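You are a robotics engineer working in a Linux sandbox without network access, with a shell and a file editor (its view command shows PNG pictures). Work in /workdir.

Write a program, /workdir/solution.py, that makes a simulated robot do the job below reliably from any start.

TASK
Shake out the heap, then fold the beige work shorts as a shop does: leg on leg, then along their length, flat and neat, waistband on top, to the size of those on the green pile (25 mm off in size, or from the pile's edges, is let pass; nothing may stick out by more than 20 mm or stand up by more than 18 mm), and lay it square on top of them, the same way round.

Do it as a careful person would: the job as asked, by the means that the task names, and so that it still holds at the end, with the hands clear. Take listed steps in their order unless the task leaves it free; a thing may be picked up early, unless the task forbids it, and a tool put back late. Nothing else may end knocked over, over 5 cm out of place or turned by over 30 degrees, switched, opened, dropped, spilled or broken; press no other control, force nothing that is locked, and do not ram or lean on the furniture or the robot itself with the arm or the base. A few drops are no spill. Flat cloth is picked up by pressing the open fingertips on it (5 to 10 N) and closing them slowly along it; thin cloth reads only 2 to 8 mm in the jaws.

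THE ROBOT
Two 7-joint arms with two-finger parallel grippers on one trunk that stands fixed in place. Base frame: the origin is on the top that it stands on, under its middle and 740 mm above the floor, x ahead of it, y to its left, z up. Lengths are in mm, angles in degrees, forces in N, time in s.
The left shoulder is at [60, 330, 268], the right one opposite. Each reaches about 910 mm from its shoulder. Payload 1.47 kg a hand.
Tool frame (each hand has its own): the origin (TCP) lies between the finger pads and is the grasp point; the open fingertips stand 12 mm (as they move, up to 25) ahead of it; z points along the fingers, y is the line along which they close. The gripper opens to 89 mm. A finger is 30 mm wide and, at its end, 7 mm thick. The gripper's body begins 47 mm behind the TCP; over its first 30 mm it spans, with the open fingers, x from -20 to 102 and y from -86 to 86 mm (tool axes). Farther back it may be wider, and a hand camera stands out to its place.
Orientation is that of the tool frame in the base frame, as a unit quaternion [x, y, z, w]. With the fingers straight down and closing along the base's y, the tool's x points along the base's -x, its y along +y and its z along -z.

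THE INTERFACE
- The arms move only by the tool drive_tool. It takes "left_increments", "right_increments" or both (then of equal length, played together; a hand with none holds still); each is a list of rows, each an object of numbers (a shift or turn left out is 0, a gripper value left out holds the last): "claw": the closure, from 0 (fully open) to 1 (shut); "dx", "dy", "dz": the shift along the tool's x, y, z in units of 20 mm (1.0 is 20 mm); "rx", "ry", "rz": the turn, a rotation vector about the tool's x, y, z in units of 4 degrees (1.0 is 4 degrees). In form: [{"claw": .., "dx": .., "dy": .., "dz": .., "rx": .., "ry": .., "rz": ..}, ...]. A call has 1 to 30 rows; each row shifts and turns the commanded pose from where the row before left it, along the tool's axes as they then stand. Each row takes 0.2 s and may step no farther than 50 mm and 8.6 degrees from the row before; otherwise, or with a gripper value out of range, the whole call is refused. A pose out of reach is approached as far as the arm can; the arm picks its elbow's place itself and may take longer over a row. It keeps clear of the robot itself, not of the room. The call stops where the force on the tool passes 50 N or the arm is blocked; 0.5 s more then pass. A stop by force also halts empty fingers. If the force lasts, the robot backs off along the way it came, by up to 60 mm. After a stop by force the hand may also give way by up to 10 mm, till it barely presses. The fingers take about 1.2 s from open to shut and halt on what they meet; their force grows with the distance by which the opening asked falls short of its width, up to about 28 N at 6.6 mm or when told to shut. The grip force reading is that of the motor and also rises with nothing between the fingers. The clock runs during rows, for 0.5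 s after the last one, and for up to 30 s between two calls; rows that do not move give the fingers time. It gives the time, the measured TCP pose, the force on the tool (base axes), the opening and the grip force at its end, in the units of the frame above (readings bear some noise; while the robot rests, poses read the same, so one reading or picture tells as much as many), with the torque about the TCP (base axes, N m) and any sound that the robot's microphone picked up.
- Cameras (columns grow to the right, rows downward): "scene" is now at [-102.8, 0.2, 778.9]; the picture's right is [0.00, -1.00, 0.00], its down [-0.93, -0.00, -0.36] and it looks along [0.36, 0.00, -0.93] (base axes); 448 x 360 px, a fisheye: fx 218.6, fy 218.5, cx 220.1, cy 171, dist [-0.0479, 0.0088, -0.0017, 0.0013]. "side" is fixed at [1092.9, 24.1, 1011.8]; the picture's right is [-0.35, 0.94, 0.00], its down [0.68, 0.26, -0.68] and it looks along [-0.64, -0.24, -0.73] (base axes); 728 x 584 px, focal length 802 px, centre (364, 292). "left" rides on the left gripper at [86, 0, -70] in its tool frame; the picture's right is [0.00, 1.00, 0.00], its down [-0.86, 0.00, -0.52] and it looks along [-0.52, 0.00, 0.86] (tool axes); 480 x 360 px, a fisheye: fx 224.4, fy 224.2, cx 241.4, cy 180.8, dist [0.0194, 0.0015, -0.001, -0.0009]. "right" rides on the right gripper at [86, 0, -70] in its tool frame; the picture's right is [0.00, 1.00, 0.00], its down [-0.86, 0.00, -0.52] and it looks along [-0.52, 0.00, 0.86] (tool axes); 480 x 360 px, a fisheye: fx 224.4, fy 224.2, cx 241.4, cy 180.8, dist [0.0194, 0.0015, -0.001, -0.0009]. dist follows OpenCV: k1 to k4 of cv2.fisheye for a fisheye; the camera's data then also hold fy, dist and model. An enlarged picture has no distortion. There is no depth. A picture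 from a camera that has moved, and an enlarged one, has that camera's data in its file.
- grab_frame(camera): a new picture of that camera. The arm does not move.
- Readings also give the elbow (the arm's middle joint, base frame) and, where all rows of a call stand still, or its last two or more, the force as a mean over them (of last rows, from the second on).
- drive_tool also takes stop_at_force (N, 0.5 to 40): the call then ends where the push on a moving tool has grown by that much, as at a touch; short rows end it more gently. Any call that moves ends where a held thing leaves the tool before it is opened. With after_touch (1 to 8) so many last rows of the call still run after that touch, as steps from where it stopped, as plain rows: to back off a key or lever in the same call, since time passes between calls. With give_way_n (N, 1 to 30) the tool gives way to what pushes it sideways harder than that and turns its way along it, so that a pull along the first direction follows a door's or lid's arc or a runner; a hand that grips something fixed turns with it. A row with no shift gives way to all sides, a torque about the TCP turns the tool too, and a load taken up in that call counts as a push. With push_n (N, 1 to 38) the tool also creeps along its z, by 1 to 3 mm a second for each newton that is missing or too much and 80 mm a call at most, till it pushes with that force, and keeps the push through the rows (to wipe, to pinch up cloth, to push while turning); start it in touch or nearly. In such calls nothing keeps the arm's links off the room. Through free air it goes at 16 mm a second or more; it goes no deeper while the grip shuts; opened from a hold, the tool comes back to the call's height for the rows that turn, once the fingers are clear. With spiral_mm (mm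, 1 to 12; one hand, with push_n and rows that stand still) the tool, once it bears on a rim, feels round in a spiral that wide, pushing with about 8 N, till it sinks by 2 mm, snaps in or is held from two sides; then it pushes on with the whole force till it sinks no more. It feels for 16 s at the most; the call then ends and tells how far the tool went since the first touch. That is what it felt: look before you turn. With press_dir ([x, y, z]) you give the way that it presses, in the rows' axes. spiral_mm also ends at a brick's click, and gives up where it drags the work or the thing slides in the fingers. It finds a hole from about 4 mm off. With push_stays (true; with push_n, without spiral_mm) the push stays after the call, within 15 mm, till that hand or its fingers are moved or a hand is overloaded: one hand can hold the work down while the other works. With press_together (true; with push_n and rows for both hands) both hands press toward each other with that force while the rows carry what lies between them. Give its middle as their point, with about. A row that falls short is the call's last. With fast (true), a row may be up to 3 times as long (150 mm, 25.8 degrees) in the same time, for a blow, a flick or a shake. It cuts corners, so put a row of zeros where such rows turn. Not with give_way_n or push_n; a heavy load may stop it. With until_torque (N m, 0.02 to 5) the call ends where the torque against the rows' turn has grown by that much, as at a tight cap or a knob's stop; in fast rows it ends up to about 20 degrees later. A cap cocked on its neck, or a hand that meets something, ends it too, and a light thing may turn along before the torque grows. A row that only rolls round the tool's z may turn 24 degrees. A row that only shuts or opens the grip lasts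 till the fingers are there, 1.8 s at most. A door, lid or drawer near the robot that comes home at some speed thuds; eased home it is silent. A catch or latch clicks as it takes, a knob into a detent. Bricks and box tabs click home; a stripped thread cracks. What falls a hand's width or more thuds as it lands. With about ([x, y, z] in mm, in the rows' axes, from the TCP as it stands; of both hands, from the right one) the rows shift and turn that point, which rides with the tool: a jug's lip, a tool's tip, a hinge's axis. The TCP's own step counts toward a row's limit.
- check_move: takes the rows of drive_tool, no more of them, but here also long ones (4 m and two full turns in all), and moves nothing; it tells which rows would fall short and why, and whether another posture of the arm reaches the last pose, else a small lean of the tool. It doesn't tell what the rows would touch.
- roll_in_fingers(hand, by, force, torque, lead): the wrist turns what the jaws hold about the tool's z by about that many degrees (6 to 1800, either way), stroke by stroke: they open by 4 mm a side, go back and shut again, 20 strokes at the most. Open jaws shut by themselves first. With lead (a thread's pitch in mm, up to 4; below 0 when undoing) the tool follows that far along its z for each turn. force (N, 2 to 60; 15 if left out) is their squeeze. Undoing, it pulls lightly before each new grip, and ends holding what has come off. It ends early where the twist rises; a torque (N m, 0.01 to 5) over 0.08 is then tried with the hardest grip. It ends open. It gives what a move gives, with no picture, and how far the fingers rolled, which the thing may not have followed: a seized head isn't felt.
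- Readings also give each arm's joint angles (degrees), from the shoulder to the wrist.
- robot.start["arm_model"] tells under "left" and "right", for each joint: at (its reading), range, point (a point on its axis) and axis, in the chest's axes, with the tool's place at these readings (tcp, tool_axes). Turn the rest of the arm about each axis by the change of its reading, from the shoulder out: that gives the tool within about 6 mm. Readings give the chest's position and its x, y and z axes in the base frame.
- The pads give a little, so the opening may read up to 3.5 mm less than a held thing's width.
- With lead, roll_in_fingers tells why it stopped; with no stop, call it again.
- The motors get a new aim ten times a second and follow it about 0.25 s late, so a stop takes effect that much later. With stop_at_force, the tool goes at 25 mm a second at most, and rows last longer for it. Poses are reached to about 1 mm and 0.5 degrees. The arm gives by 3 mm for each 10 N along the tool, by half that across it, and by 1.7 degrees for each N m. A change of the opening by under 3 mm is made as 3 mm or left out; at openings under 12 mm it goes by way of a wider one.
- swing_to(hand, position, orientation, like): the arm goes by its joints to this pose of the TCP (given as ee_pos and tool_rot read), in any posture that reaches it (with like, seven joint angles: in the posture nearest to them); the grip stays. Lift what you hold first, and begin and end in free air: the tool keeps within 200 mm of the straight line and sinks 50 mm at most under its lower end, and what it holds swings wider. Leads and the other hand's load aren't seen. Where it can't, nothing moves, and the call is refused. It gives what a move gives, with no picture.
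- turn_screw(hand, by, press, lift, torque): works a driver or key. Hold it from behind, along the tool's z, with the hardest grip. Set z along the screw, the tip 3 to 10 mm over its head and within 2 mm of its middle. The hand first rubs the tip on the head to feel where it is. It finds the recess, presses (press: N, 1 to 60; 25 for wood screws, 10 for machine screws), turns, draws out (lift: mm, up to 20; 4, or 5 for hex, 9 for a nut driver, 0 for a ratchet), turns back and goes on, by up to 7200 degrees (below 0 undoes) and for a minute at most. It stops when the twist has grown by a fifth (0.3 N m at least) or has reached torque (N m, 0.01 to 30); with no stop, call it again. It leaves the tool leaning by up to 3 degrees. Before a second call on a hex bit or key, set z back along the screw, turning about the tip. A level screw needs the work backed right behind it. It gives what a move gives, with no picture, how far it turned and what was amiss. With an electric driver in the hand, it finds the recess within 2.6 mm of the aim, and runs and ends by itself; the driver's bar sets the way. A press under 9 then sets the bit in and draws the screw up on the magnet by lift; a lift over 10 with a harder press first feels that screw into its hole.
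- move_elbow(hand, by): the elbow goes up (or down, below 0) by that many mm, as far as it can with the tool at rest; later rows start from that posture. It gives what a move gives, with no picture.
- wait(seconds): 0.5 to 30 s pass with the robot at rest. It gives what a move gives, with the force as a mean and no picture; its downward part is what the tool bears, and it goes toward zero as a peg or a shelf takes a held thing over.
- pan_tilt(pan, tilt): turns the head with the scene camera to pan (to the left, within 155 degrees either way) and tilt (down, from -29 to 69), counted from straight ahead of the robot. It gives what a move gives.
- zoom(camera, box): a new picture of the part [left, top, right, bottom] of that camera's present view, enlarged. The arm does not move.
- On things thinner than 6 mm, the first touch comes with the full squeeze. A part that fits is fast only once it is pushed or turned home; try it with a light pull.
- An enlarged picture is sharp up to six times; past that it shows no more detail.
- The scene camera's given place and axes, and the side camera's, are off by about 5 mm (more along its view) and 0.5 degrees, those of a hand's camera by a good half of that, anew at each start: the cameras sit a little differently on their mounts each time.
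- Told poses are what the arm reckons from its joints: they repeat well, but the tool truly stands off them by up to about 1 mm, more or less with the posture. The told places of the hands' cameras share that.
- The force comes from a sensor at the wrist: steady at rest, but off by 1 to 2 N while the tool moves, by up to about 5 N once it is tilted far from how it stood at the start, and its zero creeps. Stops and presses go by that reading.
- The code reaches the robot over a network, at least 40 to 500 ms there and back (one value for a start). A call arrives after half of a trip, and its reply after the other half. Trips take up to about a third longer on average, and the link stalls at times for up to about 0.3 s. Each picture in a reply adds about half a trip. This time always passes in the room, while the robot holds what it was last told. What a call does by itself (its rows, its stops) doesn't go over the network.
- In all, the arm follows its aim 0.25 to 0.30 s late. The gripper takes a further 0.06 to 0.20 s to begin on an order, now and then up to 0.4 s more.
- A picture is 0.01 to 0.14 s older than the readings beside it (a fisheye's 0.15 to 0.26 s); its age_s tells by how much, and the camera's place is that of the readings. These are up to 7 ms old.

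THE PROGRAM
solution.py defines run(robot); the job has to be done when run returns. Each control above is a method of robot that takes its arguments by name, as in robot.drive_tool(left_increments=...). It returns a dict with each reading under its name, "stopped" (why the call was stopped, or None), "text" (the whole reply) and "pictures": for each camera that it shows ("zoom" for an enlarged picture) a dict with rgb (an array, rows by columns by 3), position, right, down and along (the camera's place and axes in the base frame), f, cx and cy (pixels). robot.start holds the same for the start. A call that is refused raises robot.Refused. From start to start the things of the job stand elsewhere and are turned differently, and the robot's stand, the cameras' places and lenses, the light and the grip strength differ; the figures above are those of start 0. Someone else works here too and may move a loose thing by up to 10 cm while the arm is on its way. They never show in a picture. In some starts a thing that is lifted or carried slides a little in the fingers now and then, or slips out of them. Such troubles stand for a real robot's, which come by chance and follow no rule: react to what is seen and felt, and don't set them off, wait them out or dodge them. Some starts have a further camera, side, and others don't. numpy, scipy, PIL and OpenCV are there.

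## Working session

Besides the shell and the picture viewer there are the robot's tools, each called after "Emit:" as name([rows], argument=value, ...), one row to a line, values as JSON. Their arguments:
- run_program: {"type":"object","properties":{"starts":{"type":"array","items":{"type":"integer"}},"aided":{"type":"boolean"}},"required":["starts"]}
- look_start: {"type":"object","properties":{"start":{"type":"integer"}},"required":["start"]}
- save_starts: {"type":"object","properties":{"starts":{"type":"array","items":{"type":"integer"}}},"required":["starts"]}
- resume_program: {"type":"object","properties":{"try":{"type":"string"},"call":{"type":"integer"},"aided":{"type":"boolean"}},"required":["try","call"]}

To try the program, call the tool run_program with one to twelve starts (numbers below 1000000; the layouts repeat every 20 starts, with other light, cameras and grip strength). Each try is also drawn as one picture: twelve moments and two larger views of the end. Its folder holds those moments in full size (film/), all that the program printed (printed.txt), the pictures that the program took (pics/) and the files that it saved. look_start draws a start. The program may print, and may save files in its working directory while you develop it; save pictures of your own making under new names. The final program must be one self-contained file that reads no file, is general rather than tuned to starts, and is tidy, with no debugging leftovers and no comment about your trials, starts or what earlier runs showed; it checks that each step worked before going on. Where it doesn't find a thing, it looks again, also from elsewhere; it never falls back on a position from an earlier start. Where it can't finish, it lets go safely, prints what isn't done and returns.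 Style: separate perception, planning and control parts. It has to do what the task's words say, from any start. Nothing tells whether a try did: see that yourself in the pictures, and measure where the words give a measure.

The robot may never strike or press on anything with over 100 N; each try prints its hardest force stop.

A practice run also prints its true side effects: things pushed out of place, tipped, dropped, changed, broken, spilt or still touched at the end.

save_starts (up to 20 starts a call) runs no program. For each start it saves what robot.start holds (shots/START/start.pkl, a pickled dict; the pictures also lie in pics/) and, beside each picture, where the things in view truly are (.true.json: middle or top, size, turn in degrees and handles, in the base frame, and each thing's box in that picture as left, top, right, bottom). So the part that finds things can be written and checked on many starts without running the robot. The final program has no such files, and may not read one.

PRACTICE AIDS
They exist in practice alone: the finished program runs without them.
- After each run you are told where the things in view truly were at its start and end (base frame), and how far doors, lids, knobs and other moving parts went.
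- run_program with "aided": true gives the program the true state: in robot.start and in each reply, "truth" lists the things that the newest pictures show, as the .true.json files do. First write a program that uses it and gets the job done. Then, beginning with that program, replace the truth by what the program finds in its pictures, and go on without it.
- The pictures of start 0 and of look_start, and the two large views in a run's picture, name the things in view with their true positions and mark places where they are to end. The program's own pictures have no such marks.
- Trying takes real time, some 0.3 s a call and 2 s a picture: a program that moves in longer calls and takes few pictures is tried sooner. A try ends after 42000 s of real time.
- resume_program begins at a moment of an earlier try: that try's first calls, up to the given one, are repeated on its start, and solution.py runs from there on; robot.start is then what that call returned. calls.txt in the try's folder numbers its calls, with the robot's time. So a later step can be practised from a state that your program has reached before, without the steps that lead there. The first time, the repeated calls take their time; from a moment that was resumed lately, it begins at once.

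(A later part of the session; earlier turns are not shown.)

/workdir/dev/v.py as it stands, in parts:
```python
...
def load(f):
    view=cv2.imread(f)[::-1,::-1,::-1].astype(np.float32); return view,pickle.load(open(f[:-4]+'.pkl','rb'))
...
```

View /workdir/tmp/m.png

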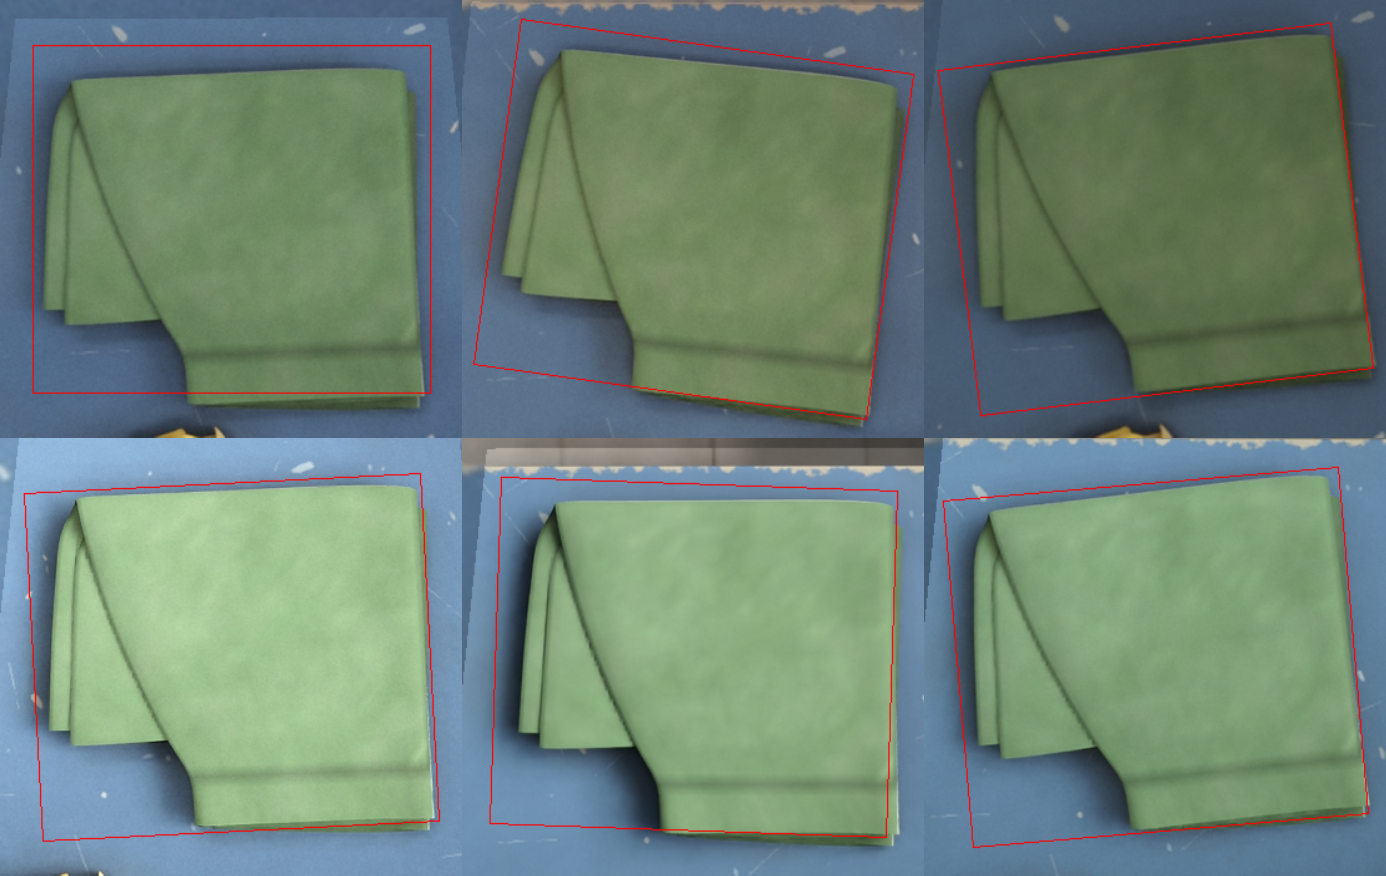

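```bash
cd /workdir; cat dev/mock.py; cat tmp/k3.py; python3 - <<'E'
import pickle,numpy as np
S=pickle.load(open('shots/3/start.pkl','rb')); print(np.array(S['arm_model']['left']['range']).tolist())
E
for d in runs/017_*; do echo "== $d"; grep -E "^(VIEW|first|second|trail|span|pair |SETBACK)" $d/log.txt | cut -c1-130 | sed -n '10,19p'; done | head -90
```

```text
import sys,pickle,copy,types
src=''.join(open('/workdir/dev/'+f).read() for f in ('a_head.py','b_see.py','c_arms.py','d_job.py')); exec(src)
np.set_printoptions(precision=0,suppress=True,linewidth=220)
S=pickle.load(open('/workdir/shots/3/start.pkl','rb'))
log=lambda *a:(print("   ",*a) if a[0] in ("make_room","refused","pair_room") else None); brief=lambda *a:None
class Mock:
    class Refused(Exception): pass
    def __init__(s):
        s.ch={h:Chain(h,S) for h in HANDS}; s.q={h:s.ch[h].best_posture([PARK[h]])[0] for h in HANDS}; s.start=dict(S); s.start.update(s.rep()); s.reset()
    def reset(s): s.worst={h:(999,None) for h in HANDS}; s.miss=(0,None); s.gap=(999,None)
    def rep(s,st=None):
        r=dict(stopped=st,clock=0)
        for h in HANDS:
            t,R,_,_=s.ch[h].forward(s.q[h]); r.update({h+'_ee_pos':t,h+'_tool_rot':Rot.from_matrix(R).as_quat(),h+'_joint angles':s.q[h],h+'_width':3,h+'_grasp_force':28,h+'_contact_force':[0,0,0]})
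        return r
    def note(s):
        b={h:s.ch[h].body(s.q[h]) for h in HANDS}; T=[s.ch[h].forward(s.q[h])[0].round().tolist() for h in HANDS]
        g=min(cdist(b['left'][0],b['right'][0]).min()-100,cdist(b['left'][1],b['right'][0]).min()-55,cdist(b['left'][0],b['right'][1]).min()-55,cdist(b['left'][1],b['right'][1]).min()-15)
        if g<s.gap[0]: s.gap=(round(g),T)
        for h,t in zip(HANDS,T):
            r=s.ch[h].room(s.q[h])
            if r<s.worst[h][0]: s.worst[h]=(round(r),t,s.q[h].round().astype(int).tolist())
    def swing_to(s,hand,position,orientation,like): s.q[hand]=np.array(like); s.note(); return s.rep()
    def wait(s,**k): return s.rep()
    def zoom(s,**k): return s.rep()
    def grab_frame(s,**k): return s.rep()
    def drive_tool(s,**k):
        cur={h:list(s.ch[h].forward(s.q[h])[:2]) for h in HANDS}; hs=[h for h in HANDS if h+'_increments' in k]
        for i in range(len(k[hs[0]+'_increments'])):
            for h in hs:
                r=k[h+'_increments'][i]; d=np.array([r.get(n,0) for n in ('dx','dy','dz')])*20; w=np.array([r.get(n,0) for n in ('rx','ry','rz')])*4
                f=3 if k.get('fast') else 1; assert np.linalg.norm(d)<=50*f and np.linalg.norm(w)<=8.6*f,(d,w)
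                cur[h][0]=cur[h][0]+cur[h][1]@d; cur[h][1]=cur[h][1]@Rot.from_rotvec(w,degrees=True).as_matrix()
                s.q[h],m=s.ch[h].solve(s.q[h],pose_of(cur[h][0],Rot.from_matrix(cur[h][1]).as_quat(),0),5)
                if m>s.miss[0]: s.miss=(round(m),h,cur[h][0].round().tolist())
            s.note()
            if 'stop_at_force' in k and len(hs)==1 and cur['left'][0][1]-cur['right'][0][1]>(345 if cur['left'][0][2]>450 else 200) and cur['left'][0][2]>300: return s.rep('as was asked')
        return s.rep()
    def report(s,tag): print(tag,'L',s.worst['left'] if s.worst['left'][0]<25 else s.worst['left'][0],'R',s.worst['right'] if s.worst['right'][0]<25 else s.worst['right'][0],'gap',s.gap if s.gap[0]<30 else s.gap[0],'miss',s.miss if s.miss[0]>1 else 0); s.reset()
def fake_scene(poly,E):
    m=np.zeros(GRID.shape[:2],np.uint8); cv2.fillPoly(m,[(np.array(poly)-ORIGIN)[:,::-1].astype(np.int32)],1); m=(m>0)&(GRID[...,0]<E+10)
    return types.SimpleNamespace(cloth=m,rim=outline(m),edge=E)
def spot(tip,inw,band=1):
    s=Spot(np.array(tip,float),heading(inw)); s.band=band*left_of(s.inward); return s
def make(E,pc,ang=0):
    r=Mock(); j=Job(r); j.edge=E; j.confirm=lambda g:None
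    j.pile=types.SimpleNamespace(frame=Frame(Frame(np.array(pc,float),ang).place(-135,-160),ang),length=272,width=290); return r,j
def attempt(r,tag,f):
    try: f()
    except Setback as e: tag+=' SETBACK %s'%e
    r.report(tag)
LAY=[(576,(366,461),0,(232,-192)),(677,(486,466),8,(375,-240)),(670,(474,388),-5,(355,-325)),(580,(372,500),5,(235,-300))]
exec(open('/workdir/dev/mock.py').read())
for E,pc,ang,B in LAY:
    print('==',E,pc)
    r,j=make(E,pc,ang)
    c=min(-15,j.pile.frame.origin[1]-305); x=max(E-475,60+np.sqrt(210**2-(158+c)**2))-10; print(x,c)
    half=[(0,183),(130,240),(440,285),(466,20),(277,0)]
    sc=fake_scene([(x+a,c+b) for a,b in half]+[(x+a,c-b) for a,b in half[::-1]],E); fr=Frame(np.array([x,c]),0)
    attempt(r,'F1',lambda:j.fold_legs(sc,fr,spot((x,c-183),33)))
    sc=fake_scene([(x+a,c+b) for a,b in half]+[(x,c)],E)
    attempt(r,'F2',lambda:j.fold_onto_pile(sc,sc,fr)); print(j.arms.pose('right'),r.q['right'])
[[-175.0, 175.0], [-116.0, 118.0], [-175.0, 175.0], [-3.0, 181.0], [-175.0, 175.0], [-95.0, 178.0], [-175.0, 175.0]]
== runs/017_start0
pair [433.8 222.6] [610.6  88.1] 222.10553029134726 [532.5 149.1] 58.72628839092695 110.30759
span 345.3
SETBACK swing_to was refused: it found no way there; nothing moved
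VIEW 6 k4 ['-[490. 116.] w10 a123']
first left 40.0 [360.  130.7] -84.09796078859725 5.902039211402734 95.90203921140274
SETBACK the left hand has lost the shorts
VIEW 7 k5 ['-[525.  64.] w7 a119', '-[539. 100.] w10 a105', '-[463. 170.] w6 a105']
first right 40.0 [ 484.3 -218.9] 24.94236312689543 114.94236312689542 -155.05763687310463
SETBACK the right hand has lost the shorts
VIEW 8 k6 ['-[ 342. -214.] w9 a116', '-[563. -60.] w17 a122', '-[526.  66.] w7 a118', '-[538. 102.] w9 a109']
== runs/017_start1
== runs/017_start10
pair [199.4 177.2] [ 200.  -187.5] 364.7410323777306 [199.7 -11.2] 0.09504072968640287 5.082976
SETBACK the left arm fell short
== runs/017_start11
pair [219.4 121.5] [ 205.2 -197.7] 319.57164674857665 [212.  -42.1] -3.5510184375252862 33.289825
span 364.20000000000005
SETBACK the right hand has lost the shorts
SETBACK the shorts are not in sight
SETBACK the shorts are not in sight
SETBACK the shorts are not in sight
== runs/017_start12
VIEW 5 k3 ['A[310. -82.] w9 a111']
second 40.0 [319.6 -88. ] -121.27389247201481
span 330.1
VIEW 6 k4 ['B[ 183. -171.] w2 a56', 'A[206. 169.] w14 a93']
pair [205.9 168.5] [ 182.9 -171.4] 340.63502391285823 [194.2   4.6] 2.1372501919342284 69.92914
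span 320.4
SETBACK swing_to was refused: it found no way there; nothing moved
SETBACK the shorts are not in sight
SETBACK the shorts are not in sight
== runs/017_start15
first left 40.0 [487.6  66.2] -46.108060362902854 43.89193963709715 133.89193963709712
SETBACK the shorts are not where they were
VIEW 6 k4 []
first left 40.0 [414.5  57.3] -45.20326911231206 -135.20326911231206 -45.20326911231204
SETBACK the shorts are not where they were
VIEW 7 k5 []
first left 40.0 [432.1 144.3] 45.73519015378821 -44.264809846211776 45.735190153788224
SETBACK the shorts are not where they were
VIEW 8 k6 []
first left 40.0 [447.1 130.3] 44.83023290750663 -45.16976709249338 44.83023290750662
== runs/017_start19
first right 40.0 [300.4 202.1] 39.388654143564224 -50.61134585643579 39.38865414356421
trail right 180 [420.  -80.  720.  167.6  33.2  30.7]
VIEW 6 k4 ['A[342. -71.] w1 a124']
second 40.0 [351.3 -76.7] -120.06017418971211
span 278.7
VIEW 7 k5 ['-[540. -22.] w9 a120']
first left 40.0 [ 228.6 -186.7] -86.40718710703459 3.592812892965405 93.59281289296541
trail left 180 [ 420.   -80.   720.  -156.9   38.2  -40. ]
SETBACK the left hand has lost the shorts
VIEW 8 k6 []
== runs/017_start2
SETBACK swing_to was refused: it found no way there; nothing moved
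VIEW 5 k3 ['A[441.  91.] w14 a117', 'B[385. 142.] w6 a66', '-[323. 174.] w13 a129', '-[269. 132.] w6 a119']
first left 40.0 [430.6  88.5] -78.79283078059538 -168.79283078059538 101.20716921940465
SETBACK the left hand has lost the shorts
VIEW 6 k4 ['A[441.  90.] w12 a115', 'B[385. 145.] w8 a61', '-[322. 174.] w15 a134', '-[267. 132.] w7 a116']
first left 40.0 [388.2 134.5] 17.927685056127416 -72.07231494387258 17.927685056127412
SETBACK the shorts are not where they were
VIEW 7 k5 ['-[ 574. -251.] w8 a88', 'A[441.  90.] w12 a115', 'B[385. 145.] w9 a60', '-[322. 174.] w13 a133']
first left 40.0 [345.5 145.6] -108.45487891401703 161.54512108598297 -108.45487891401704
SETBACK the shorts are not in sight
== runs/017_start4
== runs/017_start5
VIEW 5 k3 ['h[ 578. -339.] w12 a93']
trail left 0 [ 420.   -80.   720.  -154.4   38.2  -40. ]
VIEW 6 k4 []
trail left 150 [420.  -80.  720.   -4.4  38.2 -40. ]
VIEW 7 k5 []
trail left 30 [ 420.   -80.   720.  -124.4   38.2  -40. ]
VIEW 8 k6 ['-[538. -57.] w9 a112', 'A[513. -14.] w27 a124']
second 40.0 [504. -21.] -52.558326046022536
SETBACK the shorts are not where they were
== runs/017_start7
pair [236.  116.1] [ 239.2 -259.1] 375.2675089042686 [237.6 -73.5] 0.49667350769799157 11.808005
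SETBACK the left arm fell short
== runs/017_start8
VIEW 5 k3 ['A[ 224. -200.] w37 a110', 'B[223. 122.] w7 a96']
first left 40.0 [ 231.8 -192.1] -46.40963129919855 43.59036870080145 133.59036870080146
trail left 180 [ 420.   -80.   720.  -153.8   38.2  -40. ]
VIEW 6 k4 ['-[461. 149.] w42 a120']
trail left 0 [420.  -80.  720.   26.2  38.2 -40. ]
SETBACK swing_to was refused: it found no way there; nothing moved
VIEW 7 k5 ['A[408. 147.] w7 a121']
first left 40.0 [402.5 137. ] -29.51084938559808 -119.51084938559808 150.48915061440192
trail left 0 [ 420.   -80.   720.  -153.8   38.2  -40. ]
VIEW 8 k6 []
```

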